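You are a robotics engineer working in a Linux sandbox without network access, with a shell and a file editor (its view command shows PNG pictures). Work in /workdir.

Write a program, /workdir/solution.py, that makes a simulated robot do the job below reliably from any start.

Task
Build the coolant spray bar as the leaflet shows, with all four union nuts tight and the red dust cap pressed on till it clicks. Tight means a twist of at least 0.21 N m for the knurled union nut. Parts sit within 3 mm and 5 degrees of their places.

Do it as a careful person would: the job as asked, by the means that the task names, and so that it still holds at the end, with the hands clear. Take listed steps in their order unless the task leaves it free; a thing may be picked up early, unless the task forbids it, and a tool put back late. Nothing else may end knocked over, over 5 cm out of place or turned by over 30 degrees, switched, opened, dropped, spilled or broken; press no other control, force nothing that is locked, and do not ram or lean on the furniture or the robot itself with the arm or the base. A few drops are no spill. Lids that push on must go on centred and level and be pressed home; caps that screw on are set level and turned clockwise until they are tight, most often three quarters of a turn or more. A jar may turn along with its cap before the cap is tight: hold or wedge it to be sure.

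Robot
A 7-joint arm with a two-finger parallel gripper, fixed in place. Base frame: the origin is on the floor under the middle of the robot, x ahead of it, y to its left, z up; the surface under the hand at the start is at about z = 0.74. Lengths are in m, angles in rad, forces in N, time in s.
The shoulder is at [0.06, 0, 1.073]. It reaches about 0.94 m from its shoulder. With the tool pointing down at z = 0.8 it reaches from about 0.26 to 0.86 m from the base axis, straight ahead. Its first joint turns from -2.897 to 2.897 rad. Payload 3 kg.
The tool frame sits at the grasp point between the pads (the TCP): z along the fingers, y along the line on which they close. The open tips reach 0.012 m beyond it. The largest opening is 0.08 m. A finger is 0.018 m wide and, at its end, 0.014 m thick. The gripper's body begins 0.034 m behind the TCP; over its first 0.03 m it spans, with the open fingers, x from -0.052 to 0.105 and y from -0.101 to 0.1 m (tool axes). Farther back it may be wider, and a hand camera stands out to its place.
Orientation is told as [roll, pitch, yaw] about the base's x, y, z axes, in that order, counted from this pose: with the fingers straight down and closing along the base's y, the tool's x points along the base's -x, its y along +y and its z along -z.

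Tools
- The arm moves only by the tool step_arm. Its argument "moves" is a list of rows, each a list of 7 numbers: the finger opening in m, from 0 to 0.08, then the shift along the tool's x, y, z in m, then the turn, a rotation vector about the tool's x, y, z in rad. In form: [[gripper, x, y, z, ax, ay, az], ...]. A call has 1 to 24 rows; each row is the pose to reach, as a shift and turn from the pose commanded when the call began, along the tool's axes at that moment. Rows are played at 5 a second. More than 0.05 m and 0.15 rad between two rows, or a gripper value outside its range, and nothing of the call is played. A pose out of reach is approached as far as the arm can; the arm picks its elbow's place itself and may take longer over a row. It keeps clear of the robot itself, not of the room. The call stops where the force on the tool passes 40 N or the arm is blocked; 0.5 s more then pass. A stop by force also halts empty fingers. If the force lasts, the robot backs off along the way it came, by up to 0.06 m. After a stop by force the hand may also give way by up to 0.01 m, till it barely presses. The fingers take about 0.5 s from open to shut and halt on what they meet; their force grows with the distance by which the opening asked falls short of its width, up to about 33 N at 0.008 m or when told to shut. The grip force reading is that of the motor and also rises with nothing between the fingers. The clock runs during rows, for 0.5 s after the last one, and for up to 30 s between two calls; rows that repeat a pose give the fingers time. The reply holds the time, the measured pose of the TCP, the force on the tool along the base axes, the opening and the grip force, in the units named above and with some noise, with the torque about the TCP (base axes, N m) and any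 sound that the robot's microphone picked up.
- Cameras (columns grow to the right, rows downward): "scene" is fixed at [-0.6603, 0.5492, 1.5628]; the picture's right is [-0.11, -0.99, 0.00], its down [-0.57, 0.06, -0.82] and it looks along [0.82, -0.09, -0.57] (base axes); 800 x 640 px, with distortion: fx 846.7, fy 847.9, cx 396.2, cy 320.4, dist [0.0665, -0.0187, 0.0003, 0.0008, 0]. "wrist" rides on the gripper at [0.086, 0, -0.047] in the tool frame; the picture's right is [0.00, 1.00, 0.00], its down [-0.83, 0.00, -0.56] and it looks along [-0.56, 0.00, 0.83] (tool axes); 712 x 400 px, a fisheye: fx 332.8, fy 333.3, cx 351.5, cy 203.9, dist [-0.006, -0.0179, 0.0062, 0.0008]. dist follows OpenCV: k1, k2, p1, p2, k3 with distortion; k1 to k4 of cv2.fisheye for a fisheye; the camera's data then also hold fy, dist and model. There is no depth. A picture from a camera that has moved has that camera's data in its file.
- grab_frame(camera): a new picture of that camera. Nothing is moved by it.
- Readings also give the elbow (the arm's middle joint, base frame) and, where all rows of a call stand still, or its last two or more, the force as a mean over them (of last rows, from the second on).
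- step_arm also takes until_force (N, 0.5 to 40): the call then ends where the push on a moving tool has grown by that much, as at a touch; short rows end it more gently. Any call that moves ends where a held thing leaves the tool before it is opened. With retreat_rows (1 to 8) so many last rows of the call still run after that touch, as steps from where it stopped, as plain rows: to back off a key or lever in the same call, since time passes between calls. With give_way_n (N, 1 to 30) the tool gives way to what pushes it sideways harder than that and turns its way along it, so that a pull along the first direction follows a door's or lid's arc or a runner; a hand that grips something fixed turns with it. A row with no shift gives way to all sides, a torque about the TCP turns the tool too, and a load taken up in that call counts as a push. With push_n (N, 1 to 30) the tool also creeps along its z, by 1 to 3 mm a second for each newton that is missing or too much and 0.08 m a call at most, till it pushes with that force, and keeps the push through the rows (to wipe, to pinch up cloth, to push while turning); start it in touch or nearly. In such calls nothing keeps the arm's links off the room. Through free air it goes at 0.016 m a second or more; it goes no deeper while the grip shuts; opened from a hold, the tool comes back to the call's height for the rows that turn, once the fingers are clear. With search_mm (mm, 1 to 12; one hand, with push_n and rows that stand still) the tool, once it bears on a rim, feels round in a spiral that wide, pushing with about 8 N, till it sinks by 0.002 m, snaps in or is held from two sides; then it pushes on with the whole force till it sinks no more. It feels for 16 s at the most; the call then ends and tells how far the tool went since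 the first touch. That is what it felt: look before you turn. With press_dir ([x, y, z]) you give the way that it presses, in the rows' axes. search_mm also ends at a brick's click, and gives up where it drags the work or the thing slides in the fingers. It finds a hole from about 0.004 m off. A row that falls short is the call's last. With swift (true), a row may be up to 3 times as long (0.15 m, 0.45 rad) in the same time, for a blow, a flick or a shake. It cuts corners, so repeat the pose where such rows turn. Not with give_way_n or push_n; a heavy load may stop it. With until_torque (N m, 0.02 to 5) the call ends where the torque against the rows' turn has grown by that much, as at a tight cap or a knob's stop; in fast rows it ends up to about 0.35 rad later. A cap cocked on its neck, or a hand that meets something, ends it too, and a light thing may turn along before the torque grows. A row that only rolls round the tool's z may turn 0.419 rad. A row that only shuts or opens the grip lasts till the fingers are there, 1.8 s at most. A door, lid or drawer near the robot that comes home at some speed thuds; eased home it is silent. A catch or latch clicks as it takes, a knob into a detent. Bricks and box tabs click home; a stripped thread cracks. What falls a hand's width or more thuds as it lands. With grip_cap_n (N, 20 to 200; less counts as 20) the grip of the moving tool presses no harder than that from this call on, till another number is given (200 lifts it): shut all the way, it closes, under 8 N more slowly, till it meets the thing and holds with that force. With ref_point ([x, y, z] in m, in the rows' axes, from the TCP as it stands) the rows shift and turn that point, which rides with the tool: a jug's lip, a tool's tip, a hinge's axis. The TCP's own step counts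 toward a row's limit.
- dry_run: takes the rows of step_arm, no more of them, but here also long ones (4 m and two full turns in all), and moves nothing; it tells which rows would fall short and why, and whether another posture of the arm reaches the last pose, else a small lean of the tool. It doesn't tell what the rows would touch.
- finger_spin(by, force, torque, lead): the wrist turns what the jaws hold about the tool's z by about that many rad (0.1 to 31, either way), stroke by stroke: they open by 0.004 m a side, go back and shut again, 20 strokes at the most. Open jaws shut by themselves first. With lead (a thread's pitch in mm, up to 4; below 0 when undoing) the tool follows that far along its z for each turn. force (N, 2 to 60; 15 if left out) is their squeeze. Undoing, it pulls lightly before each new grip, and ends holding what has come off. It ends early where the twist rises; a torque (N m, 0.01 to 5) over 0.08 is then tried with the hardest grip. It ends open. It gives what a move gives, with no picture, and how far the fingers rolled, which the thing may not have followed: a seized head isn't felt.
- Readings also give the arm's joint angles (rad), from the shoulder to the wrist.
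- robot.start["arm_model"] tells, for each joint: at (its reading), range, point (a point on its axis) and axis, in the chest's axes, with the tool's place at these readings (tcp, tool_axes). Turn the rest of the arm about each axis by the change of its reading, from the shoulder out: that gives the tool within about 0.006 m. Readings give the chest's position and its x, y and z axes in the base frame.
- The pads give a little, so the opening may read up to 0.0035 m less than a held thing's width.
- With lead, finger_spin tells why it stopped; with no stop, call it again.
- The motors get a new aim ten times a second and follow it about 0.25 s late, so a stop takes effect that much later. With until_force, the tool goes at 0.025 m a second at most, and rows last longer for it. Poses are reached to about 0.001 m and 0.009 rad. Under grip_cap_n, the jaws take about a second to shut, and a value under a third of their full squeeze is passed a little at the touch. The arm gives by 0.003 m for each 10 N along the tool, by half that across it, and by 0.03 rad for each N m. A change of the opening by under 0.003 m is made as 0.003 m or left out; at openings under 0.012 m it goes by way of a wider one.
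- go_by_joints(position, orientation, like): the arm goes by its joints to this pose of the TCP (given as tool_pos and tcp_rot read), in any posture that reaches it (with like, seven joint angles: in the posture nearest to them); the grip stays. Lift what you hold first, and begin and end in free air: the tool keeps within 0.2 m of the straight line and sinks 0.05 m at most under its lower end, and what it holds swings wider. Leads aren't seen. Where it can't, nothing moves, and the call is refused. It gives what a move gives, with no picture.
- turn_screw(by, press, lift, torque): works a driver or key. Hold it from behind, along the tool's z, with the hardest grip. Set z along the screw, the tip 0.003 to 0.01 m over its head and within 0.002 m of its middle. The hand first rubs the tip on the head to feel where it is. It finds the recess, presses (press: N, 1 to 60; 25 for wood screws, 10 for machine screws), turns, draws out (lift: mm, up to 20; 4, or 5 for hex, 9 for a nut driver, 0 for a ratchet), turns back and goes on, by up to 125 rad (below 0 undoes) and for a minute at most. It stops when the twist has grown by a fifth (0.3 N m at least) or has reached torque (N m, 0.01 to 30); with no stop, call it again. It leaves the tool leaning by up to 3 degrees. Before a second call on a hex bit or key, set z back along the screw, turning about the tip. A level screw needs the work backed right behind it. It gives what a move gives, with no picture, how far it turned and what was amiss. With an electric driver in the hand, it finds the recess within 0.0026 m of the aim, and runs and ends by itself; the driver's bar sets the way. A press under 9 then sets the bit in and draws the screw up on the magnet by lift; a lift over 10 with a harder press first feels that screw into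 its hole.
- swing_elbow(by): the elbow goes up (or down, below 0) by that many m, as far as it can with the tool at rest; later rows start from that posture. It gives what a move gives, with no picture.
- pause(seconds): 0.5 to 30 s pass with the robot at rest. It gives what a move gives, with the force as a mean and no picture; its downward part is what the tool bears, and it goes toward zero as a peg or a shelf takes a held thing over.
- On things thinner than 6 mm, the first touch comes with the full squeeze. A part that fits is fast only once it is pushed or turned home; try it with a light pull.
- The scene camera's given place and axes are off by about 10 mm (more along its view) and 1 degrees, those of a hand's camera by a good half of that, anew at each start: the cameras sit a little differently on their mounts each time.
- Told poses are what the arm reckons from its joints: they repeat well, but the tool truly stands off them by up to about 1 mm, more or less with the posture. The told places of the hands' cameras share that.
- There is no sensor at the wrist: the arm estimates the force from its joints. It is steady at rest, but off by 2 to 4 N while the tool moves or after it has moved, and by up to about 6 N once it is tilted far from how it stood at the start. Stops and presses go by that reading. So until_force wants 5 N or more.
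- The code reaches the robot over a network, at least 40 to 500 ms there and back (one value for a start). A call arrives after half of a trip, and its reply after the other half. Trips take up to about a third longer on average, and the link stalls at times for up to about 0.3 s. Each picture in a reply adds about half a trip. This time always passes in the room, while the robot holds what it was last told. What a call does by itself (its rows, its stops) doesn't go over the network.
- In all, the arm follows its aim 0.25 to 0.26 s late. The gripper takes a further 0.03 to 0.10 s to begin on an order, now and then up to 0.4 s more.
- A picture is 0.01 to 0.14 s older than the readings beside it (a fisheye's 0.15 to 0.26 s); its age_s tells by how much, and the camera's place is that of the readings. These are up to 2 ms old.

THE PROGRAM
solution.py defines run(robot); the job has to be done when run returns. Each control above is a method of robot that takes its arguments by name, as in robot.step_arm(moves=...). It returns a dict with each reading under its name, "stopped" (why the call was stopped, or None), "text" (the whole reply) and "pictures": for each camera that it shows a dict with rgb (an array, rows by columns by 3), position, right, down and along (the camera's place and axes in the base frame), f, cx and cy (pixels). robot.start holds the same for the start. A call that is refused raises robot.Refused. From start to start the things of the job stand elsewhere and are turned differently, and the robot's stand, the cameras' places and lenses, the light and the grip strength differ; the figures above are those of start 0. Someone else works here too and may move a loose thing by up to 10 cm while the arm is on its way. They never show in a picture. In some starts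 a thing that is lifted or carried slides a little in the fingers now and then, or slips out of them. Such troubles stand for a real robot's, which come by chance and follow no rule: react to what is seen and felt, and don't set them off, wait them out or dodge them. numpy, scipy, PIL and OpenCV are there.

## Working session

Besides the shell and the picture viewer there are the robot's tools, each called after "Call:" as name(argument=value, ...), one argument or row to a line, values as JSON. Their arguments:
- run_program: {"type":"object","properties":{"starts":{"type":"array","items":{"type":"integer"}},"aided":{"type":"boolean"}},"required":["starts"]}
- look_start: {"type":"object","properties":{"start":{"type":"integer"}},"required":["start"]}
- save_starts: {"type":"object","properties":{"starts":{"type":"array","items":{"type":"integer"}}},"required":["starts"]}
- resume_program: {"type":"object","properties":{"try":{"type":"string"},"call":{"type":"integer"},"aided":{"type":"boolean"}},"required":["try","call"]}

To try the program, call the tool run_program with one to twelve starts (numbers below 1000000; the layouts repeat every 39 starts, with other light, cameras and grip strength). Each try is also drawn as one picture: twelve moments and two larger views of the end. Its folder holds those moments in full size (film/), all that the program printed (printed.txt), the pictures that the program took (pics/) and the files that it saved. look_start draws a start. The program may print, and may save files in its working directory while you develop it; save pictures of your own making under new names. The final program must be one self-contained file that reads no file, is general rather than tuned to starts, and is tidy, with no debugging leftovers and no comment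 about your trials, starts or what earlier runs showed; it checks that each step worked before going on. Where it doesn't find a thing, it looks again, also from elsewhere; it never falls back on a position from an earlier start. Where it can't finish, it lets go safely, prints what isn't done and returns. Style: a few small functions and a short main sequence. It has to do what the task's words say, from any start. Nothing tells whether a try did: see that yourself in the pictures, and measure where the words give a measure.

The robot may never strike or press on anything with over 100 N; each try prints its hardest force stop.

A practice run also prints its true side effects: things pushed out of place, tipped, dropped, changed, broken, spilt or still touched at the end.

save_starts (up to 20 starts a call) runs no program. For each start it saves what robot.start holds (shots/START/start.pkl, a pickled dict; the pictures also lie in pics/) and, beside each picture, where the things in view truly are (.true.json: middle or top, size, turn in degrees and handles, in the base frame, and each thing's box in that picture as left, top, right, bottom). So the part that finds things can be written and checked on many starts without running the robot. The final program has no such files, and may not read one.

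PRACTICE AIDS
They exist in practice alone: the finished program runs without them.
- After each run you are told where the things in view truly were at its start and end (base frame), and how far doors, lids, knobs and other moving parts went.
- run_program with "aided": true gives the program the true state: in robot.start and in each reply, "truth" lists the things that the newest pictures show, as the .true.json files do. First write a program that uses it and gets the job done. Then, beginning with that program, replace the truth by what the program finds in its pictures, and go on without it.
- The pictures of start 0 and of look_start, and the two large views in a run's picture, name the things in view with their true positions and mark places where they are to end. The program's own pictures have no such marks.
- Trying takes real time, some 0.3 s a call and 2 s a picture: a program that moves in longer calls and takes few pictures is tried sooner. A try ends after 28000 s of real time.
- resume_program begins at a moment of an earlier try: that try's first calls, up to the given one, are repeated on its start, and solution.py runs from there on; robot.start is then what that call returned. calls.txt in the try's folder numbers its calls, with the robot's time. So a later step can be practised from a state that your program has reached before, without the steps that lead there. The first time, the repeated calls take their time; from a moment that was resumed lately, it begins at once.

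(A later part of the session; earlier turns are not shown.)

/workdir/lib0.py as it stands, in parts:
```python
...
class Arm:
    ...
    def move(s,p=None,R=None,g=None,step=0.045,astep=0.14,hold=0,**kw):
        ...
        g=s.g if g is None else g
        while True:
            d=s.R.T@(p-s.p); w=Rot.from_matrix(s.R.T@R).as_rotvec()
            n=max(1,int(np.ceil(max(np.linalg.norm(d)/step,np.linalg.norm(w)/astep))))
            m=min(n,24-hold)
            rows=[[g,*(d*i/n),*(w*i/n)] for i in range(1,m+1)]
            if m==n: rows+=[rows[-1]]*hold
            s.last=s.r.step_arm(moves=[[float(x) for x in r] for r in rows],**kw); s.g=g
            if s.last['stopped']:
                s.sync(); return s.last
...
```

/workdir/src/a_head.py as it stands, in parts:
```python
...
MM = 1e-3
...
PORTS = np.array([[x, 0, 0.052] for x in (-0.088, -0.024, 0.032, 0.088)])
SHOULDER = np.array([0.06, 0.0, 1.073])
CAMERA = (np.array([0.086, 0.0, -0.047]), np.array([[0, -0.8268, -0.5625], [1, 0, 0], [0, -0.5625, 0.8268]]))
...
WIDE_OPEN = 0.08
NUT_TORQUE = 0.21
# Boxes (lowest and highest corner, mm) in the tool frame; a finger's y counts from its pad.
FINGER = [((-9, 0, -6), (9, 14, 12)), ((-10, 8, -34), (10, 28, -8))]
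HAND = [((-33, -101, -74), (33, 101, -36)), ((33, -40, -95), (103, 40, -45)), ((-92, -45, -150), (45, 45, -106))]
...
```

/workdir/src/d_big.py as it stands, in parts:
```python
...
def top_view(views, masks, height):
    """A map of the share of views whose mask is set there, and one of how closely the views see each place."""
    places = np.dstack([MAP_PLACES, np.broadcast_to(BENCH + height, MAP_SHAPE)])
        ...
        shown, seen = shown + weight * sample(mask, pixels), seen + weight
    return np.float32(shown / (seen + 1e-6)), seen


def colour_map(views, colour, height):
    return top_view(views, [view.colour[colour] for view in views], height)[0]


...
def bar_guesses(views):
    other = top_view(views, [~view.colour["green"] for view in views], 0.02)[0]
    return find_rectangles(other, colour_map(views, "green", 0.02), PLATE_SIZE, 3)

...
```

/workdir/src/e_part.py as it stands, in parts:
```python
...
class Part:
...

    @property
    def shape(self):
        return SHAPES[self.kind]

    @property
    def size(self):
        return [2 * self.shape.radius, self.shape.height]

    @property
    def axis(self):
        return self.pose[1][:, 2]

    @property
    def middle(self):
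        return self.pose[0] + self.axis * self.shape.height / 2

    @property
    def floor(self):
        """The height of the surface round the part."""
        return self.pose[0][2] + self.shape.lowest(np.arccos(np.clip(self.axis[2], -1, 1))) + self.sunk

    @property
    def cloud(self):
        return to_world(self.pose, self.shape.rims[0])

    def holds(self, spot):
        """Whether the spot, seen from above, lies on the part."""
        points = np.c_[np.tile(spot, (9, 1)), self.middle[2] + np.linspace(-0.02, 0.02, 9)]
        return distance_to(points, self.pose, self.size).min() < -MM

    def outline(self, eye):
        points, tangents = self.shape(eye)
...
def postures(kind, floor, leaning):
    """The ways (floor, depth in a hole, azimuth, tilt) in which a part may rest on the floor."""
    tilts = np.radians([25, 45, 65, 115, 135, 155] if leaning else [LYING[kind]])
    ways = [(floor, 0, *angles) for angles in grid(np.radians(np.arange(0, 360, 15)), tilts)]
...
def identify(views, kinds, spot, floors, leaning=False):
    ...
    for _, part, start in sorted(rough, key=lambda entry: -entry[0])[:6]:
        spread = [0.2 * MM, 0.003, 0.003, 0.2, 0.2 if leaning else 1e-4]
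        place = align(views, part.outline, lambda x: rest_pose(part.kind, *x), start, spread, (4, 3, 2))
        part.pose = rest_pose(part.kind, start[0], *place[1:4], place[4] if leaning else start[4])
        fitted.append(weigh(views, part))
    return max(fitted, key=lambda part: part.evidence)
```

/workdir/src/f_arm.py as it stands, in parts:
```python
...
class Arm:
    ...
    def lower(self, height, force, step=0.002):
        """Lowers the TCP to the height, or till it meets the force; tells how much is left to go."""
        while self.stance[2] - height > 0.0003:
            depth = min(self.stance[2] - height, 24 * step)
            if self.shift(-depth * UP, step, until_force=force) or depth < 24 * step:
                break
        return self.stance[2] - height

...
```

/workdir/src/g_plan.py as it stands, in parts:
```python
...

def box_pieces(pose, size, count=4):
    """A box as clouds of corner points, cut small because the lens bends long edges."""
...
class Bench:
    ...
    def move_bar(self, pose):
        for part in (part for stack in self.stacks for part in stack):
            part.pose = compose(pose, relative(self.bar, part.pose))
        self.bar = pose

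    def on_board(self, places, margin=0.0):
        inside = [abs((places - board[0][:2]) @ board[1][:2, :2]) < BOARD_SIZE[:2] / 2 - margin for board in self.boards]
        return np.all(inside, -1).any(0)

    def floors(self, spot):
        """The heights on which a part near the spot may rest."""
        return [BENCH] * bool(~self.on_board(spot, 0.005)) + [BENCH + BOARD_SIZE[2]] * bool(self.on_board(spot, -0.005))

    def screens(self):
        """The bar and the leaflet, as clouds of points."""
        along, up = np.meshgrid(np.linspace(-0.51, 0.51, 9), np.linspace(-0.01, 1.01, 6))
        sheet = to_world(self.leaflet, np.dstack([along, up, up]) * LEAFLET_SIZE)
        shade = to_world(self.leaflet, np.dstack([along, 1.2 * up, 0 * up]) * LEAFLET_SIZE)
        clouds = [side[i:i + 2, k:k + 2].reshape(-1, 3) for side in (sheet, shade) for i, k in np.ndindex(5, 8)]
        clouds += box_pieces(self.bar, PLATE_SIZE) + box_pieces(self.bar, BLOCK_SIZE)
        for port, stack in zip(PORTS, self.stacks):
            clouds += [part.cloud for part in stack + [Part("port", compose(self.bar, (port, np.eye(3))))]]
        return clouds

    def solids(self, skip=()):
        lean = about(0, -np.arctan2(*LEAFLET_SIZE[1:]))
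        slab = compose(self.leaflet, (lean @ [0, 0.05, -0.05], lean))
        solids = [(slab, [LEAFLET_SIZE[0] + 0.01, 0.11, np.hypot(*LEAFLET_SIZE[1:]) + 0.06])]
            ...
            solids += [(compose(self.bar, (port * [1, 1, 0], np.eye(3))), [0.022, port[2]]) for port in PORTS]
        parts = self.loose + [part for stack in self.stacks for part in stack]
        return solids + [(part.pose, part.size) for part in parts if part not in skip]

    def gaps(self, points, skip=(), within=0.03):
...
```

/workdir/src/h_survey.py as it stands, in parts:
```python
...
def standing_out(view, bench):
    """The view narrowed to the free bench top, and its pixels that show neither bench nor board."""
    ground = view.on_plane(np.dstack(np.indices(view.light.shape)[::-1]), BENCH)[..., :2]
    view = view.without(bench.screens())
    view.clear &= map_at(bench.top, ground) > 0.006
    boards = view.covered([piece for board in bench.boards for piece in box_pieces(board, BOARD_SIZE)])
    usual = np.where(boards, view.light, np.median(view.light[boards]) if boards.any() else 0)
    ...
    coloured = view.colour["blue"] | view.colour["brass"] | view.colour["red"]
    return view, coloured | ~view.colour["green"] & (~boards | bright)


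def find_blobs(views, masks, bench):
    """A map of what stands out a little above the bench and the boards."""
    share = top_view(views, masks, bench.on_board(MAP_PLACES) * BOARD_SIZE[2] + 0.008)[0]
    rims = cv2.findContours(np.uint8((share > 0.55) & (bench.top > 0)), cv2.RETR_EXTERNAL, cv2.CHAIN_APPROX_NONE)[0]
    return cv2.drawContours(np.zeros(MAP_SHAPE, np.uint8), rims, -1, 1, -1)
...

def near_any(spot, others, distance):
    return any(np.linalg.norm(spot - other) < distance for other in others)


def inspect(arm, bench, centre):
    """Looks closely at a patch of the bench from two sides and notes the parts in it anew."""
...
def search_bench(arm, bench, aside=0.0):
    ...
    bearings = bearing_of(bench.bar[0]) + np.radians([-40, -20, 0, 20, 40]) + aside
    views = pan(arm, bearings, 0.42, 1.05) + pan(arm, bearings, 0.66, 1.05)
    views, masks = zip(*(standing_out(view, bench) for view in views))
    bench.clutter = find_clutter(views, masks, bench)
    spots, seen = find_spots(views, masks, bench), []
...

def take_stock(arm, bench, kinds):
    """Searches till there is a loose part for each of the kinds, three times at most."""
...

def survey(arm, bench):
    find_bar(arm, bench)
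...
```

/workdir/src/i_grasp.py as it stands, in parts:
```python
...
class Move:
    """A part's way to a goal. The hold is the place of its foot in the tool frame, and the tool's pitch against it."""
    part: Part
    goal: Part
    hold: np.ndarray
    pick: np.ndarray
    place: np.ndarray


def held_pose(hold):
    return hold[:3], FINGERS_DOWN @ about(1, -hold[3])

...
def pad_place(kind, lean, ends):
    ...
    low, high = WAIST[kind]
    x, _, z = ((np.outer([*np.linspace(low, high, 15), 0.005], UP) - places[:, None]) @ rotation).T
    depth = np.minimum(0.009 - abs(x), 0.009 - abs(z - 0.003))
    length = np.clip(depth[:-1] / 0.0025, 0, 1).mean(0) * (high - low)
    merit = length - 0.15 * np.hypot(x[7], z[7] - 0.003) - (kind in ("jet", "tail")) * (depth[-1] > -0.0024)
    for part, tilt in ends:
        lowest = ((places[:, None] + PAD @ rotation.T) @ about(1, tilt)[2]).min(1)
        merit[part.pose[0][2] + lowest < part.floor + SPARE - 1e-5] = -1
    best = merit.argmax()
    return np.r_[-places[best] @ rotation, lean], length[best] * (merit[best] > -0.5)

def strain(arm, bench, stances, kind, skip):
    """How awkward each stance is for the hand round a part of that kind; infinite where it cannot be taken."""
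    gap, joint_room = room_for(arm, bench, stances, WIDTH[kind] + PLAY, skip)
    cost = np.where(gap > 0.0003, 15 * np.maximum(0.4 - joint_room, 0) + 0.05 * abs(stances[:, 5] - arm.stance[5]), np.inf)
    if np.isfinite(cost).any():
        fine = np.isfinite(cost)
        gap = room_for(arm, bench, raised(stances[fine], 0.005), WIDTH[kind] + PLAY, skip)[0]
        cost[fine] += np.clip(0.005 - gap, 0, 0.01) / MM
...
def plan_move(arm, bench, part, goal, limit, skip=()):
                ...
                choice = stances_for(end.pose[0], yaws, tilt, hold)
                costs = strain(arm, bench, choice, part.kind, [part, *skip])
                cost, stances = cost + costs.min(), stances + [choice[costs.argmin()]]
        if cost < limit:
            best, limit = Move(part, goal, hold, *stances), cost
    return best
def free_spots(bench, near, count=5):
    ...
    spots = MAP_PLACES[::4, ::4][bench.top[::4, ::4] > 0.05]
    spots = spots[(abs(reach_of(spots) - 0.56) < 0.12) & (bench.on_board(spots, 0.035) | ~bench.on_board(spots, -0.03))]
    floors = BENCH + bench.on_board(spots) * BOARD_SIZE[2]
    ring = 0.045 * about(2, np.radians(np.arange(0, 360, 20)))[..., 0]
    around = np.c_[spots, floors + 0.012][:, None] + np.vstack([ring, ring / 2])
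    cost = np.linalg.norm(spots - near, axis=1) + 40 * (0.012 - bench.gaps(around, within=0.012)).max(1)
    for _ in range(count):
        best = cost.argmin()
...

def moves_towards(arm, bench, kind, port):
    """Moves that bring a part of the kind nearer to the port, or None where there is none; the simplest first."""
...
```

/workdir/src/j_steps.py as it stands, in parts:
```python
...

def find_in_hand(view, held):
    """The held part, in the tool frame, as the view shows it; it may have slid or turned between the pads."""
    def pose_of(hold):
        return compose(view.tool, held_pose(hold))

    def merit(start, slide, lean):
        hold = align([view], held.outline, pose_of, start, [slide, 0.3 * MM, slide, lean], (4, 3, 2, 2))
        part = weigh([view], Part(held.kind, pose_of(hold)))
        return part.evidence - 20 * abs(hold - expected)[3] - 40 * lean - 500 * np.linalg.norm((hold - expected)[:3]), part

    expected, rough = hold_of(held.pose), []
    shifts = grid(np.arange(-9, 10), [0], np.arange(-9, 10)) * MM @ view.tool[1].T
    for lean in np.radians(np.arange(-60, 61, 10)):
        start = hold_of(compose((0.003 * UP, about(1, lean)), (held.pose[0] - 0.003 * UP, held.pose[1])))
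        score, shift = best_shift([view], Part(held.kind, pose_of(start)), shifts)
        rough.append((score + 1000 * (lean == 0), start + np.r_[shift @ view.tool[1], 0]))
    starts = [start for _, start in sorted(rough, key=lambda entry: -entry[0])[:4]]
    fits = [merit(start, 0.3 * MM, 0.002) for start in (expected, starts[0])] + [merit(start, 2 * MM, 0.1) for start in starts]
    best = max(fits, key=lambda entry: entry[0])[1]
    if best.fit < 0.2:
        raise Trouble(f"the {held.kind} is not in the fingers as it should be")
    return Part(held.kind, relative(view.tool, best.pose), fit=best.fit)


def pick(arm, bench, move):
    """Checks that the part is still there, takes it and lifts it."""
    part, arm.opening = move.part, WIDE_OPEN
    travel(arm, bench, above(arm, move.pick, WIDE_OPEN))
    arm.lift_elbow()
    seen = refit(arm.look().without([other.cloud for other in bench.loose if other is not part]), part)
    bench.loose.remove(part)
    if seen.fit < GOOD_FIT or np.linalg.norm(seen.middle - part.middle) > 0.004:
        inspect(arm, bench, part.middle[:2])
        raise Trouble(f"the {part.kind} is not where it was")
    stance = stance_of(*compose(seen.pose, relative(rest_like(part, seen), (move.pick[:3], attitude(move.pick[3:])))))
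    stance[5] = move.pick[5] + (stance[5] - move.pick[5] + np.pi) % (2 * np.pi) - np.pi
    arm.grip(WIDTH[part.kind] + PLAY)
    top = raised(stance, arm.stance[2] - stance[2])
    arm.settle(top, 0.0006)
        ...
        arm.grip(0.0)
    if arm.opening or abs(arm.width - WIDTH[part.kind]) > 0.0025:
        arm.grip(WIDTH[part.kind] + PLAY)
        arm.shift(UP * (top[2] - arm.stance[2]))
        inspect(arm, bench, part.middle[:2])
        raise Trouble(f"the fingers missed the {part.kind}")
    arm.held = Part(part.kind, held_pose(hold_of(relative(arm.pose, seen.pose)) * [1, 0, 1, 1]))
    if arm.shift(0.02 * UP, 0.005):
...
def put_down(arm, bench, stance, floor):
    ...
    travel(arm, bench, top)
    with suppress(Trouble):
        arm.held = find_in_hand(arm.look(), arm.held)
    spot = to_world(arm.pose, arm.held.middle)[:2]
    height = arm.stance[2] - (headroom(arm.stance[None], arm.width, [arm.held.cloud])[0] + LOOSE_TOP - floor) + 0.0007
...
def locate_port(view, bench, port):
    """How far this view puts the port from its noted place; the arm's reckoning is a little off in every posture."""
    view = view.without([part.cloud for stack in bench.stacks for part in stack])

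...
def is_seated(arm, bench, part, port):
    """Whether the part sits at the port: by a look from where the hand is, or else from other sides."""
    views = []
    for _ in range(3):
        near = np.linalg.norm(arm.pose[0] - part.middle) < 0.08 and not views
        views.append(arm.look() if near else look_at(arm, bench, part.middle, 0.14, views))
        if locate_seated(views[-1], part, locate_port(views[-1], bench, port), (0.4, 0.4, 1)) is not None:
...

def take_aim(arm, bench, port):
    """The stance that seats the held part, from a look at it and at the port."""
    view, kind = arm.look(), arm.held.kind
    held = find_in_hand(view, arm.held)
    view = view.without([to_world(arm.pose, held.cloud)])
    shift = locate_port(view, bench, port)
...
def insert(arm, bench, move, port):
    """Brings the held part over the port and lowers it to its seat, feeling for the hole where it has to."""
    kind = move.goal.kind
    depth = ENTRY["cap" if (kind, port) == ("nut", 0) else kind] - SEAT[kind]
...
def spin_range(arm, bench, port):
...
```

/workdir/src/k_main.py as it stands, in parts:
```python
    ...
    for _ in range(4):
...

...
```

```bash
cd /workdir && cp -r src tmp/src_v023 && python3 - <<'EOF'
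from sub import sub
# ---- ground / floors
sub('g_plan.py','''    def on_board(self, places, margin=0.0):
        inside = [abs((places - board[0][:2]) @ board[1][:2, :2]) < BOARD_SIZE[:2] / 2 - margin for board in self.boards]
        return np.all(inside, -1).any(0)

    def floors(self, spot):
        """The heights on which a part near the spot may rest."""
        return [BENCH] * bool(~self.on_board(spot, 0.005)) + [BENCH + BOARD_SIZE[2]] * bool(self.on_board(spot, -0.005))

    def screens(self):
        """The bar and the leaflet, as clouds of points."""
        along, up = np.meshgrid(np.linspace(-0.51, 0.51, 9), np.linspace(-0.01, 1.01, 6))
        sheet = to_world(self.leaflet, np.dstack([along, up, up]) * LEAFLET_SIZE)
        shade = to_world(self.leaflet, np.dstack([along, 1.2 * up, 0 * up]) * LEAFLET_SIZE)
        clouds = [side[i:i + 2, k:k + 2].reshape(-1, 3) for side in (sheet, shade) for i, k in np.ndindex(5, 8)]
        clouds += box_pieces(self.bar, PLATE_SIZE) + box_pieces(self.bar, BLOCK_SIZE)
        for port, stack in zip(PORTS, self.stacks):
            clouds += [part.cloud for part in stack + [Part("port", compose(self.bar, (port, np.eye(3))))]]
        return clouds
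''','''    @property
    def fitted(self):
        return [part for stack in self.stacks for part in stack]

    def perched(self, port):
        """The loose parts that lie on top of the port."""
        top = to_world(self.bar, PORTS[port])
        return [part for part in self.loose if part.middle[2] > top[2] and near_any(part.middle[:2], [top[:2]], 0.02)]

    def ground(self, places):
        """For each place, the height of the surface on which a loose part would rest."""
        heights = np.full(places.shape[:-1], BENCH)
        for pose, size in self.solids(self.loose)[1:]:
            top = pose[0][2] + size[-1]
            heights = np.maximum(heights, top * (distance_to(np.insert(places, 2, top - MM, -1), pose, size) < 0))
        return heights

    def floors(self, spot):
        return np.unique(self.ground(spot + grid([-0.004, 0.004], [-0.004, 0.004])))

    def leaflet_clouds(self):
        """The leaflet and the shade under it."""
        along, up = np.meshgrid(np.linspace(-0.51, 0.51, 9), np.linspace(-0.01, 1.01, 6))
        sheet = to_world(self.leaflet, np.dstack([along, up, up]) * LEAFLET_SIZE)
        shade = to_world(self.leaflet, np.dstack([along, 1.2 * up, 0 * up]) * LEAFLET_SIZE)
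        return [side[i:i + 2, k:k + 2].reshape(-1, 3) for side in (sheet, shade) for i, k in np.ndindex(5, 8)]

    def bar_clouds(self):
        parts = self.fitted + [Part("port", compose(self.bar, (port, np.eye(3)))) for port in PORTS]
        return box_pieces(self.bar, PLATE_SIZE) + box_pieces(self.bar, BLOCK_SIZE) + [part.cloud for part in parts]
''')
sub('g_plan.py','''        for part in (part for stack in self.stacks for part in stack):
''','''        for part in self.fitted:
''')
sub('g_plan.py','''        parts = self.loose + [part for stack in self.stacks for part in stack]
        return solids + [(part.pose, part.size) for part in parts if part not in skip]
''','''        return solids + [(part.pose, part.size) for part in self.loose + self.fitted if part not in skip]
''')
sub('g_plan.py','''    def solids(self, skip=()):
''','''    def solids(self, skip=()):
        """All things as boxes and cylinders (pose, size), the leaflet first."""
''')
sub('g_plan.py','''def box_pieces(''','''def near_any(spot, others, distance):
    return any(np.linalg.norm(spot - other) < distance for other in others)


def box_pieces(''')
sub('h_survey.py','''def near_any(spot, others, distance):
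    return any(np.linalg.norm(spot - other) < distance for other in others)


''','')
sub('g_plan.py','''    arm.lift_elbow()
    return arm.look()
''','''    arm.lift_elbow()
    return arm.look()


def look_round(arm, bench, point, distance, count=2):
    views = []
    for _ in range(count):
        views.append(look_at(arm, bench, point, distance, views))
    return views
''')
sub('h_survey.py','''    """The view narrowed to the free bench top, and its pixels that show neither bench nor board."""
    ground = view.on_plane(np.dstack(np.indices(view.light.shape)[::-1]), BENCH)[..., :2]
    view = view.without(bench.screens())
    view.clear &= map_at(bench.top, ground) > 0.006
''','''    """The view narrowed to the free bench top and any stray brass on the bar, and its pixels that may show a part."""
    view, bar = view.without(bench.leaflet_clouds()), view.covered(bench.bar_clouds())
    in_place = view.covered([part.cloud for part in bench.fitted if part.kind in KINDS["brass"]])
    stray = cv2.morphologyEx(np.uint8(bar & view.colour["brass"] & ~in_place), cv2.MORPH_OPEN, np.ones((4, 4)))
    ground = view.on_plane(np.dstack(np.indices(view.light.shape)[::-1]), BENCH)[..., :2]
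    view.clear &= (map_at(bench.top, ground) > 0.006) & ~bar | (cv2.dilate(stray, np.ones((15, 15))) > 0)
''')
sub('h_survey.py','''    return view, coloured | ~view.colour["green"] & (~boards | bright)
''','''    return view, np.where(bar, stray > 0, coloured | ~view.colour["green"] & (~boards | bright))
''')
sub('h_survey.py','''    """A map of what stands out a little above the bench and the boards."""
    share = top_view(views, masks, bench.on_board(MAP_PLACES) * BOARD_SIZE[2] + 0.008)[0]
''','''    """A map of what stands out a little above the ground."""
    share = top_view(views, masks, bench.ground(MAP_PLACES) - BENCH + 0.008)
''')
sub('h_survey.py','''    views = []
    for _ in range(2):
        views.append(look_at(arm, bench, np.r_[centre, max(bench.floors(centre)) + 0.01], 0.15, views))
''','''    views = look_round(arm, bench, np.r_[centre, max(bench.floors(centre)) + 0.01], 0.15)
''')
sub('h_survey.py','''    views = pan(arm, bearings, 0.42, 1.05) + pan(arm, bearings, 0.66, 1.05)
''','''    views = pan(arm, bearings, 0.42, 1.05) + pan(arm, bearings, 0.66, 1.05)
    views += look_round(arm, bench, bench.bar[0] + 0.04 * UP, 0.22, 4 * any(bench.stacks))
''')
sub('d_big.py','''    """A map of the share of views whose mask is set there, and one of how closely the views see each place."""''','''    """A map of the share of views whose mask is set there, the closer views counting more."""''')
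sub('d_big.py','''    return np.float32(shown / (seen + 1e-6)), seen
''','''    return np.float32(shown / (seen + 1e-6))
''')
sub('d_big.py','''for view in views], height)[0]
''','''for view in views], height)
''')
sub('d_big.py','''for view in views], 0.02)[0]
''','''for view in views], 0.02)
''')
# ---- identify with a free floor for leaning parts
sub('e_part.py','[25, 45, 65, 115, 135, 155]','[12, 28, 45, 65, 115, 135, 155]')
sub('e_part.py','''        spread = [0.2 * MM, 0.003, 0.003, 0.2, 0.2 if leaning else 1e-4]
        place = align(views, part.outline, lambda x: rest_pose(part.kind, *x), start, spread, (4, 3, 2))
        part.pose = rest_pose(part.kind, start[0], *place[1:4], place[4] if leaning else start[4])
''','''        spread = [MM, 0.003, 0.003, 0.3, 0.2] if leaning else [0.2 * MM, 0.003, 0.003, 0.2, 1e-4]
        place = align(views, part.outline, lambda x: rest_pose(part.kind, *x), start, spread, (4, 3, 2))
        part.pose = rest_pose(part.kind, *(place if leaning else [start[0], *place[1:4], start[4]]))
''')
# ---- lower
sub('f_arm.py','''        """Lowers the TCP to the height, or till it meets the force; tells how much is left to go."""
        while self.stance[2] - height > 0.0003:
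            depth = min(self.stance[2] - height, 24 * step)
            if self.shift(-depth * UP, step, until_force=force) or depth < 24 * step:
                break
''','''        """Lowers the TCP to the height, or till it has twice met the force; tells how much is left to go."""
        stops = 0
        while stops < 2 and self.stance[2] - height > (0.0015 if stops else 0.0003):
            depth = min(self.stance[2] - height, 24 * step)
            if self.shift(-depth * UP, step, until_force=force):
                stops += 1
            elif depth < 24 * step:
                break
''')
# ---- grasps
sub('i_grasp.py','''    """A part's way to a goal. The hold is the place of its foot in the tool frame, and the tool's pitch against it."""
    part: Part
    goal: Part
    hold: np.ndarray
    pick: np.ndarray
    place: np.ndarray


def held_pose(hold):
''','''    """The stances in which a part is taken and let go: on a floor, or without one at its port."""
    part: Part
    width: float
    pick: np.ndarray
    place: np.ndarray
    floor: float = None


def held_pose(hold):
    """A hold is the place of a part's foot in the tool frame, and the tool's pitch against the part."""
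''')
sub('i_grasp.py','''    x, _, z = ((np.outer([*np.linspace(low, high, 15), 0.005], UP) - places[:, None]) @ rotation).T
    depth = np.minimum(0.009 - abs(x), 0.009 - abs(z - 0.003))
    length = np.clip(depth[:-1] / 0.0025, 0, 1).mean(0) * (high - low)
    merit = length - 0.15 * np.hypot(x[7], z[7] - 0.003) - (kind in ("jet", "tail")) * (depth[-1] > -0.0024)
    for part, tilt in ends:
        lowest = ((places[:, None] + PAD @ rotation.T) @ about(1, tilt)[2]).min(1)
        merit[part.pose[0][2] + lowest < part.floor + SPARE - 1e-5] = -1
''','''    x, _, z = ((np.outer(np.linspace(low, high, 15), UP) - places[:, None]) @ rotation).T
    depth = np.minimum(0.009 - abs(x), 0.009 - abs(z - 0.003))
    length = np.clip(depth / 0.0025, 0, 1).mean(0) * (high - low)
    merit, corners = length - 0.15 * np.hypot(x[7], z[7] - 0.003), places[:, None] + PAD @ rotation.T
    if kind in ("jet", "tail"):
        over_flange = corners[..., 2].min(1) - FLANGE[-1][1] * MM
        merit -= 1.3 * np.maximum(0.003 - over_flange, 0) + (over_flange < 0.0008)
    for part, tilt in ends:
        merit[part.pose[0][2] + (corners @ about(1, tilt)[2]).min(1) < part.floor + SPARE - 1e-5] = -1
''')
sub('i_grasp.py','''def strain(arm, bench, stances, kind, skip):
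    """How awkward each stance is for the hand round a part of that kind; infinite where it cannot be taken."""
    gap, joint_room = room_for(arm, bench, stances, WIDTH[kind] + PLAY, skip)
''','''def strain(arm, bench, stances, width, skip=()):
    """How awkward each stance is for the hand round a part of that width; infinite where it cannot be taken."""
    gap, joint_room = room_for(arm, bench, stances, width + PLAY, skip)
''')
sub('i_grasp.py','''raised(stances[fine], 0.005), WIDTH[kind] + PLAY, skip)''','''raised(stances[fine], 0.005), width + PLAY, skip)''')
sub('i_grasp.py','''strain(arm, bench, choice, part.kind, [part, *skip])''','''strain(arm, bench, choice, WIDTH[part.kind], [part, *skip])''')
sub('i_grasp.py','''Move(part, goal, hold, *stances), cost''','''Move(part, WIDTH[part.kind], *stances, None if goal.sunk else goal.floor), cost''')
sub('i_grasp.py','''    spots = spots[(abs(reach_of(spots) - 0.56) < 0.12) & (bench.on_board(spots, 0.035) | ~bench.on_board(spots, -0.03))]
    floors = BENCH + bench.on_board(spots) * BOARD_SIZE[2]
    ring = 0.045 * about(2, np.radians(np.arange(0, 360, 20)))[..., 0]
    around = np.c_[spots, floors + 0.012][:, None] + np.vstack([ring, ring / 2])
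    cost = np.linalg.norm(spots - near, axis=1) + 40 * (0.012 - bench.gaps(around, within=0.012)).max(1)
''','''    spots, ring = spots[abs(reach_of(spots) - 0.56) < 0.12], 0.045 * about(2, ALL_ROUND)[..., 0]
    spots = spots[np.ptp(bench.ground(spots[:, None] + 0.75 * ring[:, :2]), 1) < MM]
    floors = bench.ground(spots)
    around = np.c_[spots, floors + 0.012][:, None] + np.vstack([ring, ring / 2])
    cost = np.linalg.norm(spots - near, axis=1) + 40 * (0.012 - bench.gaps(around, within=0.012)).max(1)
''')
sub('a_head.py','''NUT_TORQUE = 0.21
''','''NUT_TORQUE = 0.21
ALL_ROUND = np.radians(np.arange(0, 360, 15))
''')
for f in('e_part.py','i_grasp.py','j_steps.py','k_main.py'):
    s=open('src/'+f).read().replace('np.radians(np.arange(0, 360, 15))','ALL_ROUND'); open('src/'+f,'w').write(s)
s=open('src/i_grasp.py').read(); s=s[:s.index('def moves_towards')]
s+='''def rough_grasps(arm, bench, part):
    """Grasps (cost, width, stance) that close level on the part from any side, be it across, aslant or endwise."""
    middle = to_world(part.pose, UP * np.mean(WAIST[part.kind]))
    holds = grid([-5 * MM, 0, 5 * MM], [0], [3 * MM, 6 * MM, 8.5 * MM], np.radians(np.arange(-24, 50, 12)))
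    for yaw in ALL_ROUND + np.arctan2(part.axis[1], part.axis[0]):
        closing = about(2, yaw)[:, 1]
        extent, aslant = (part.cloud - middle) @ closing, np.arcsin(min(abs(closing @ part.axis), 1))
        centre = middle + closing * (extent.max() + extent.min()) / 2
        stances = np.vstack([stances_for(centre, [yaw], 0, hold) for hold in holds])
        costs = strain(arm, bench, stances, np.ptp(extent), [part]) + 2 * holds[:, 3] ** 2
        costs += 150 * np.hypot(holds[:, 0], holds[:, 2] - 3 * MM) + aslant + 1.5 * np.sin(2 * aslant)
        costs[stances[:, 2] + (attitude(stances[:, 3:])[:, 2] @ PAD.T).min(1) < part.floor + SPARE] = np.inf
        yield costs.min(), np.ptp(extent), stances[costs.argmin()]


def plan_shift(arm, bench, part, limit):
    """A move that takes the part as it lies to a place where it is easier to get at."""
    cost, width, pick = min(rough_grasps(arm, bench, part), key=lambda grasp: grasp[0])
    hold = np.r_[(np.r_[part.middle[:2], part.floor - part.sunk] - pick[:3]) @ attitude(pick[3:]), pick[4]]
    for floor, x, y in free_spots(bench, part.middle[:2], 5 * (cost < limit)):
        stances = stances_for([x, y, floor], ALL_ROUND, 0, hold)
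        costs = strain(arm, bench, stances, width, [part])
        if costs.min() < limit:
            return Move(part, width, pick, stances[costs.argmin()], floor)


def moves_towards(arm, bench, kind, port):
    """Moves that bring a part of the kind nearer to the port, or None where there is none; the simplest first."""
    goal, skip = destination(bench, kind, port), bench.stacks[port] * (kind != "nut")
    parts = bench.perched(port) or [part for part in bench.loose if part.kind == kind]
    parts.sort(key=lambda part: (part.fit < 0.4, -part.axis[2]))
    for limit in (7.5, 14):
        yield from (plan_move(arm, bench, part, goal, limit, skip) for part in parts if part.kind == kind)
        yield from (plan_detour(arm, bench, part, port, limit) for part in parts if part.kind == kind)
        for part in (part for part in parts if limit > 10 or not plan_move(arm, bench, part, part, limit)):
            near = sorted(bench.loose, key=lambda other: np.linalg.norm(other.middle - part.middle))
            yield from (plan_shift(arm, bench, other, limit) for other in near
                        if np.linalg.norm(other.middle - part.middle) < 0.05)
'''
open('src/i_grasp.py','w').write(s)
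# ---- steps
s=open('src/j_steps.py').read(); a=s.index('def find_in_hand'); b=s.index('def pick(')
s=s[:a]+'''def find_in_hand(view, held):
    """The held part, in the tool frame, as the view shows it; it may have slid or turned between the pads."""
    known = held_pose(hold_of(held.pose) * [1, 0, 1, 1])
    pivot = to_world(known, UP * np.clip(to_local(known, 0.003 * UP)[2], *WAIST[held.kind]))
    across = unit(np.cross([0, 1, 0], pivot - CAMERA[0]))

    def moved(x, way=across):
        slide, aside, lean = x
        return compose((pivot + slide * way + [0, aside, 0], about(1, lean)), (known[0] - pivot, known[1]))

    def part_at(x):
        return Part(held.kind, compose(view.tool, moved(x)))

    def merit(start, give):
        x = align([view], held.outline, lambda x: part_at(x).pose, start, [MM, 0.3 * MM, give], (4, 3, 2, 2))
        return weigh([view], part_at(x)).evidence - 500 * abs(x[0]) - 20 * abs(x[2]) - 40 * give, x

    way, rough = view.tool[1] @ across, {}
    for lean in np.radians(np.arange(-56, 57, 8)):
        score, shift = best_shift([view], part_at([0, 0, lean]), np.outer(np.arange(-9, 10) * MM, way))
        rough[lean] = score, [shift @ way, 0, lean]
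    fits = [merit(start, 0.002) for start in (np.zeros(3), rough[0][1])]
    fits += [merit(start, 0.1) for _, start in [rough[0], *sorted(rough.values())[-3:]]]
    x = max(fits, key=lambda fit: fit[0])[1]
    # One view does not tell how far away the part is; a part that has slid much has slid downwards.
    down = unit(-view.tool[1][2] * [1, 0, 1])
    slid = abs(x[0]) > 0.0012 and np.sign(x[0]) * down @ across > 0.35
    fit = weigh([view], part_at(x)).fit
    return Part(held.kind, moved(x, down / (down @ across) if slid else across) if fit > 0.15 else known, fit=fit)


'''+s[b:]
open('src/j_steps.py','w').write(s)
sub('j_steps.py','if seen.fit < GOOD_FIT or','if seen.fit < 0.2 or')
sub('j_steps.py','''    arm.grip(WIDTH[part.kind] + PLAY)
    top = raised''','''    arm.grip(move.width + PLAY)
    top = raised''')
sub('j_steps.py','''    if arm.opening or abs(arm.width - WIDTH[part.kind]) > 0.0025:
        arm.grip(WIDTH[part.kind] + PLAY)
''','''    if arm.opening or not (0.005 if move.floor else move.width - 0.0025) < arm.width < move.width + 0.0025:
        arm.grip(move.width + PLAY)
''')
sub('j_steps.py','''Part(part.kind, held_pose(hold_of(relative(arm.pose, seen.pose)) * [1, 0, 1, 1]))''','''Part(part.kind, relative(arm.pose, seen.pose))''')
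sub('j_steps.py','''    with suppress(Trouble):
        arm.held = find_in_hand(arm.look(), arm.held)
    spot''','''    spot''')
sub('j_steps.py','''view.without([part.cloud for stack in bench.stacks for part in stack])''','''view.without([part.cloud for part in bench.fitted])''')
sub('j_steps.py','''    held = find_in_hand(view, arm.held)
''','''    held = arm.held = find_in_hand(view, arm.held)
''')
sub('j_steps.py','kind = move.goal.kind','kind = move.part.kind')
sub('j_steps.py','strain(arm, bench, stances, "nut", bench','strain(arm, bench, stances, WIDTH["nut"], bench')
sub('j_steps.py','strain(arm, bench, stances, kind, bench','strain(arm, bench, stances, 0.0, bench')
sub('j_steps.py','''def take_aim(''','''def find_perched(arm, bench, kind, port):
    """Looks for a part that has missed its seat, or jumped from it, and is still on top of the port."""
    seat = seated(bench, kind, port)
    views = look_round(arm, bench, seat.middle, 0.14)
    floors = seat.pose[0][2] + np.arange(0, ENTRY[kind] - SEAT[kind] + MM, 0.004)
    parts = [identify(views, [kind], seat.middle[:2], floors, leaning) for leaning in (False, True)]
    bench.loose += sorted((part for part in parts if part.fit > 0.33), key=lambda part: part.evidence)[-1:]


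def take_aim(''')
sub('k_main.py','''        wanted = sum(step[:2] == (place, kind) for step in steps_left(bench))
        take_stock(arm, bench, [kind] * wanted)
''','''        take_stock(arm, bench, [kind])
''')
sub('k_main.py','''        if not move.goal.sunk:
            put_down(arm, bench, move.place, move.goal.floor)''','''        if move.floor:
            put_down(arm, bench, move.place, move.floor)''')
sub('k_main.py','''    take_stock(arm, bench, [kind for action, kind, _ in steps_left(bench) if action is place])
''','''    take_stock(arm, bench, WIDTH)
''')
s=open('src/h_survey.py').read(); a=s.index('def take_stock'); b=s.index('def survey(')
open('src/h_survey.py','w').write(s[:a]+'''def is_missing(bench, kind):
    return sum(part.kind == kind for part in bench.loose + bench.fitted) < sum(kind in stack for stack in STACKS)


def take_stock(arm, bench, kinds):
    """Searches till all parts of these kinds are accounted for, three times at most."""
    for aside in (0, 0.15, -0.15):
        if any(is_missing(bench, kind) for kind in kinds):
            search_bench(arm, bench, aside)


'''+s[b:])
sub('a_head.py','''SHOULDER =''','''STACKS = [["valve", "tail", "nut", "cap"]] + [["strainer", "jet", "nut"]] * 3
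SHOULDER =''')
sub('k_main.py','strain(arm, bench, stances, arm.held.kind, [])','strain(arm, bench, stances, arm.width)')
sub('k_main.py','''    while len(stack) > captive and not is_seated(arm, bench, stack[-1], port):
        bench.done.discard((place, stack.pop().kind, port))
''','''    while True:
        for kind in STACKS[port][len(stack):][:1]:
            if is_missing(bench, kind):
                find_perched(arm, bench, kind, port)
        if len(stack) <= captive or bench.perched(port) or is_seated(arm, bench, stack[-1], port):
            break
        bench.done.discard((place, stack.pop().kind, port))
''')
EOF
./build.sh; cat > tmp/t13.py <<'EOF'
import sys; sys.path.insert(0,'/workdir')
from dev import *
D=[f'runs/014_start{s}' for s in (1,2,3,4,7,10,12)]+sorted(glob.glob('runs/015_*'))
if len(sys.argv)>1: D=sys.argv[1:]
arm=FakeArm()
def simulate(b,steps):
    out=[]
    for _,kind,port in steps:
        for _ in range(5):
            m=next(filter(None,moves_towards(arm,b,kind,port)),None)
            if not m: out.append('%s%d FAIL'%(kind,port)); break
            p=m.part; tilt=np.degrees(np.arccos(np.clip(p.axis[2],-1,1))); b.loose.remove(p)
            rel=relative((m.pick[:3],attitude(m.pick[3:])),p.pose); g=Part(p.kind,compose((m.place[:3],attitude(m.place[3:])),rel))
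            if abs(m.pick[4])+abs(m.place[4])>.3 or m.floor: out.append('%s t%.0f %s%.0f/%.0f'%(p.kind,tilt,'' if not m.floor else ('D' if m.width==WIDTH[p.kind] else 'S(y%.2f)'%abs(rel[1][1,2]))+'%.2f '%np.linalg.norm(p.middle-g.middle),np.degrees(m.pick[4]),np.degrees(m.place[4])))
            if not m.floor: b.stacks[port].append(seated(b,kind,port)); break
            b.loose.append(Part(g.kind,rest_pose(g.kind,m.floor,*g.middle[:2],np.arctan2(g.axis[1],g.axis[0]),0 if g.axis[2]>.9 else np.pi if g.axis[2]<-.9 else np.radians(LYING[g.kind])),fit=.5))
    return out
if __name__=='__main__':
  for d in D:
    b=unpickle(d); t0=time.time(); out=simulate(b,[s for s in STEPS if s[0] is place])
    print(d[-2:],'%.0fs'%(time.time()-t0),'; '.join(out),flush=True)
EOF
(python3 tmp/t13.py runs/014_start{1,2,3,4,7,10,12} > tmp/o1.txt 2>&1 &) ; python3 tmp/t13.py runs/015_* ; sleep 20; cat tmp/o1.txt
```

```text
1585 solution.py
t0 2s jet t102 -28/74; jet t102 D0.07 8/8; jet t102 48/-54
13 15s valve t76 52/-24; strainer t0 -20/-20; jet t102 -28/74; jet t102 D0.15 0/0; jet t102 48/-54; nut t0 44/44; nut t0 -20/-20; cap t0 -20/-20
14 8s valve t76 S(y0.25)0.07 0/0; valve t76 -24/52; strainer t76 D0.08 24/24; strainer t76 28/-48; tail t96 -24/72; cap t90 D0.15 -12/-12; cap t90 40/-50
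20 2s strainer t76 -20/56; strainer t76 -20/56; jet t102 -28/74; nut t0 -12/-12; nut t0 -12/-12; cap t90 -28/62
23 5s strainer t76 -24/52; jet t0 -12/-12; jet t102 D0.07 28/28; jet t102 -28/74; nut t0 -12/-12; nut t0 -20/-20
t5 7s valve t76 D0.06 4/4; valve t76 28/-48; tail t96 D0.09 4/4; tail t96 52/-44; jet t102 -28/74; cap0 FAIL
t8 5s nut t0 44/44; nut t90 D0.16 32/32; nut t90 52/-38; cap t0 40/40
t9 5s strainer t76 -24/52; strainer t76 S(y0.69)0.06 0/0; strainer t76 -24/52; jet t0 -12/-12; jet t0 -12/-12; nut t0 12/12
t1 2s jet t102 D0.07 0/0; jet t102 56/-46
t2 4s strainer t180 D0.07 52/-28; strainer t76 24/-52; nut t90 D0.12 0/0; nut t90 44/-46
t3 3s jet t0 -20/-20; nut t0 36/36; nut t180 D0.20 52/-38; nut t90 36/-54
t4 12s tail t0 24/24; nut t180 D0.09 -28/52; nut t90 52/-38
t7 2s tail t96 D0.08 0/0; tail t96 52/-44; jet t102 48/-54; cap0 FAIL
10 29s valve t76 -8/68; tail t96 -24/72; nut t90 S(y0.00)0.25 0/0; nut t90 D0.20 20/30; nut t90 52/-38; nut t90 D0.26 24/24; nut t90 -32/58
12 5s nut t0 32/32; nut t90 D0.19 36/36; nut t90 52/-38; nut t90 D0.08 0/0; nut t90 36/-54
```

```bash
cd /workdir && cat > tmp/t17.py <<'EOF'
import sys; sys.path.insert(0,'/workdir'); sys.path.insert(0,'/workdir/tmp')
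from t13 import *
for d in ('runs/015_start5','runs/014_start7'):
    b=unpickle(d); print([(p.kind,p.middle.round(3),round(float(reach_of(p.middle)),3),p.axis.round(2)) for p in b.loose if p.kind=='cap'])
b,a=loadck('runs/023_start2/ck_639.bin')
print([(p.kind,p.middle.round(3),p.axis.round(2)) for p in b.loose],[len(s) for s in b.stacks])
print(simulate(b,[(0,'nut',i) for i in range(4) if len(b.stacks[i])<3]))
# random stress: a jet or nut anywhere near the bar / boards
rng=np.random.default_rng(0)
for d in ('runs/023_start13/ck_552.bin','runs/023_start27/ck_439.bin'):
  for k in range(14):
    b,a=loadck(d); b.stacks=[s[:2] for s in b.stacks]; b.stacks[3]=b.stacks[3][:1]; b.loose=[p for p in b.loose if p.kind!='jet']
    while 1:
        spot=to_world(b.bar,np.r_[rng.uniform(-.13,.13),rng.uniform(-.05,.05),0])[:2]; f=b.ground(spot[None])[0]
        p=Part('jet',rest_pose('jet',f,*spot,rng.uniform(0,6.3),np.radians(102)),fit=.5)
        if b.gaps(p.cloud).min()>-1e-4 and f<.79: break
    b.loose.append(p); t0=time.time()
    print(to_local(b.bar,p.middle).round(3),(p.axis@b.bar[1]).round(2),simulate(b,[(0,'jet',3)]),'%.0fs'%(time.time()-t0),flush=True)
EOF
python3 tmp/t17.py
```

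```text
[('cap', array([0.924, 0.191, 0.749]), 0.885, array([0.87, 0.49, 0.  ]))]
[]
[('cap', array([0.786, 0.145, 0.767]), array([0., 0., 1.]))] [3, 3, 3, 2]
['nut3 FAIL']
[0.113 0.032 0.016] [ 0.97 -0.1  -0.21] ['jet3 FAIL'] 3s
[-0.052 -0.008  0.046] [ 0.98  0.06 -0.21] ['jet t102 D0.10 -8/-8', 'jet t102 48/-54'] 4s
[-0.098  0.017  0.046] [-0.67 -0.71 -0.21] ['jet t102 S(y0.94)0.10 36/36', 'jet t102 D0.08 0/0', 'jet t102 48/-54'] 6s
[0.058 0.003 0.046] [-0.25  0.94 -0.21] ['jet t102 S(y0.98)0.12 0/0', 'jet t102 D0.07 28/28', 'jet t102 48/-54'] 6s
[-0.108  0.033  0.016] [ 0.12 -0.97 -0.21] ['jet t102 S(y0.25)0.09 48/48', 'jet t102 D0.08 32/32', 'jet t102 48/-54'] 6s
[-0.043 -0.035  0.016] [-0.89  0.4  -0.21] ['jet3 FAIL'] 3s
[-0.025 -0.03   0.016] [ 0.88  0.43 -0.21] ['jet3 FAIL'] 3s
[ 0.117 -0.004  0.016] [-0.06 -0.98 -0.21] ['jet3 FAIL'] 3s
[-0.001  0.003  0.046] [ 0.11 -0.97 -0.21] ['jet t102 S(y0.98)0.10 0/0', 'jet t102 S(y0.98)0.07 0/0', 'jet t102 D0.07 0/0', 'jet t102 48/-54'] 10s
[0.111 0.047 0.008] [ 0.98 -0.03 -0.21] ['jet3 FAIL'] 3s
[0.095 0.048 0.008] [ 0.91 -0.36 -0.21] ['jet3 FAIL'] 3s
[-0.091  0.047  0.008] [ 0.68 -0.7  -0.21] ['jet3 FAIL'] 3s
[ 0.01  -0.006  0.046] [ 0.84 -0.5  -0.21] ['jet t102 S(y0.49)0.10 0/0', 'jet t102 S(y0.25)0.07 -12/-12', 'jet t102 D0.07 0/0', 'jet t102 48/-54'] 5s
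[-0.119  0.023  0.016] [-0.8  -0.56 -0.21] ['jet t102 S(y0.85)0.08 -12/-12', 'jet t102 D0.08 -8/-8', 'jet t102 48/-54'] 4s
[-0.113  0.034  0.016] [-0.95 -0.22 -0.21] ['jet t102 S(y0.98)0.07 -12/-12', 'jet t102 D0.10 0/0', 'jet t102 56/-46'] 15s
[-0.055  0.009  0.046] [ 0.97  0.15 -0.21] ['jet t102 S(y0.00)0.09 12/12', 'jet t102 D0.09 0/0', 'jet t102 -28/74'] 8s
[0.024 0.035 0.016] [-0.73 -0.65 -0.21] ['jet3 FAIL'] 4s
[ 0.02  -0.031  0.016] [ 0.98 -0.02 -0.21] ['jet3 FAIL'] 4s
[ 0.019 -0.049  0.007] [ 0.04  0.98 -0.21] ['jet t102 S(y0.00)0.07 36/36', 'jet t102 D0.11 0/0', 'jet t102 48/-54'] 3s
[ 0.045 -0.018  0.046] [ 0.4   0.89 -0.21] ['jet t102 S(y0.98)0.09 0/0', 'jet t102 D0.07 -8/-8', 'jet t102 -28/74'] 7s
[-0.106  0.008  0.046] [-0.49 -0.85 -0.21] ['jet t102 S(y0.98)0.10 36/36', 'jet t102 D0.10 0/0', 'jet t102 56/-46'] 6s
[0.064 0.035 0.016] [-0.76 -0.62 -0.21] ['jet t102 S(y0.69)0.07 -12/-12', 'jet t102 S(y0.98)0.07 0/0', 'jet t102 D0.07 0/0', 'jet t102 -28/74'] 6s
[0.053 0.032 0.016] [-0.94  0.28 -0.21] ['jet3 FAIL'] 4s
[0.055 0.007 0.046] [-0.29  0.93 -0.21] ['jet t102 S(y0.98)0.10 0/0', 'jet t102 S(y0.98)0.07 0/0', 'jet t102 D0.14 0/0', 'jet t102 56/-46'] 15s
[0.008 0.031 0.016] [-0.96  0.19 -0.21] ['jet3 FAIL'] 3s
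[-0.039 -0.033  0.016] [ 0.63 -0.75 -0.21] ['jet3 FAIL'] 4s
[ 0.051 -0.017  0.046] [-0.6  -0.77 -0.21] ['jet t102 S(y0.94)0.10 0/0', 'jet t102 S(y0.94)0.07 0/0', 'jet t102 D0.07 12/12', 'jet t102 -28/74'] 8s
[ 0.115 -0.03   0.016] [ 0.97 -0.1  -0.21] ['jet t102 -28/74'] 0s
```

```bash
cd /workdir && cat > tmp/t18.py <<'EOF'
import sys; sys.path.insert(0,'/workdir'); sys.path.insert(0,'/workdir/tmp')
from t13 import *
p=Part('jet',rest_pose('jet',BENCH,.5,0,0,np.radians(102))); b,a=loadck('runs/023_start27/ck_439.bin'); g=destination(b,'jet',1)
for pitch in(-28,-12,0,12,28,40,48,56):
    for first in(102,-102):
        lean=np.radians(pitch-first); h,l=pad_place('jet',lean,[(p,np.radians(first)),(g,0)]); R=about(1,lean)@FINGERS_DOWN
        print(pitch,first,'final',pitch-first,'len %.1f'%(l*1e3),'over %.1f'%((((PAD-h[:3])@R.T)[:,2].min()-.0063)*1e3),(h[:3]*1e3).round(1))
print(pad_place('jet',0,[(g,0)]),pad_place('tail',0,[(g,0)]))
for d,loc,ax in(('runs/023_start13/ck_552.bin',[.111,.047],[.98,-.03]),('runs/023_start13/ck_552.bin',[-.025,-.03],[.88,.43]),('runs/023_start27/ck_439.bin',[.02,-.031],[.98,-.02]),('runs/023_start27/ck_439.bin',[.008,.031],[-.96,.19])):
    b,a=loadck(d); b.stacks=[s[:2] for s in b.stacks]; b.stacks[3]=b.stacks[3][:1]; b.loose=[p for p in b.loose if p.kind!='jet']
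    spot=to_world(b.bar,np.r_[loc,0])[:2]; A=b.bar[1]@np.r_[ax,0]
    p=Part('jet',rest_pose('jet',b.ground(spot[None])[0],*spot,np.arctan2(A[1],A[0]),np.radians(102))); b.loose.append(p)
    print(d,'reach',reach_of(spot),'bar',reach_of(b.bar[0]),'rel yaw',np.degrees(place_of(b.bar)[2]-bearing_of(b.bar[0])))
    print(np.array([g[0] for g in rough_grasps(arm,b,p)]).round(1))
EOF
python3 tmp/t18.py
```

```text
-28 102 final -130 len 3.0 over 2.4 [21.4  0.  -4.9]
-28 -102 final 74 len 5.3 over 1.2 [-16.   0.  15.]
-12 102 final -114 len 5.1 over 3.0 [21.9  0.   0.1]
-12 -102 final 90 len 10.1 over 2.7 [-18.    0.    8.5]
0 102 final -102 len 7.9 over 2.6 [20.   0.   2.9]
0 -102 final 102 len 7.9 over 2.6 [-20.    0.    2.9]
12 102 final -90 len 10.1 over 2.7 [18.   0.   8.5]
12 -102 final 114 len 5.1 over 3.0 [-21.9   0.    0.1]
28 102 final -74 len 5.3 over 1.2 [16.  0. 15.]
28 -102 final 130 len 3.0 over 2.4 [-21.4   0.   -4.9]
40 102 final -62 len 3.0 over 1.1 [13.6  0.  19.1]
40 -102 final 142 len 2.1 over 1.9 [-19.3   0.   -8.4]
48 102 final -54 len 2.2 over 1.9 [12.   0.  21.7]
48 -102 final 150 len 0.7 over 3.0 [-18.2   0.  -11.5]
56 102 final -46 len 3.4 over 1.4 [ 9.2  0.  22.8]
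56 -102 final 158 len 1.6 over 2.8 [-15.1   0.  -13.3]
(array([0.   , 0.   , 0.021, 0.   ]), np.float64(0.010079999999999999)) (array([0.   , 0.   , 0.027, 0.   ]), np.float64(0.014438095238095238))
runs/023_start13/ck_552.bin reach 0.8398291707336413 bar 0.7242107500680736 rel yaw -40.67758472620766
[inf inf inf inf inf inf inf inf inf inf inf inf inf inf inf inf inf inf inf inf inf inf inf inf]
runs/023_start13/ck_552.bin reach 0.6857273602887446 bar 0.7242107500680736 rel yaw -40.67758472620766
[inf inf inf inf inf inf inf inf inf inf inf inf inf inf inf inf inf inf inf inf inf inf inf inf]
runs/023_start27/ck_439.bin reach 0.5532318345407488 bar 0.5539159295088282 rel yaw -209.85741519113094
[inf inf inf inf inf inf inf inf inf inf inf inf inf inf inf inf inf inf inf inf inf inf inf inf]
runs/023_start27/ck_439.bin reach 0.5320378206180393 bar 0.5539159295088282 rel yaw -209.85741519113094
[inf inf inf inf inf inf inf inf inf inf inf inf inf inf inf inf inf inf inf inf inf inf inf inf]
```

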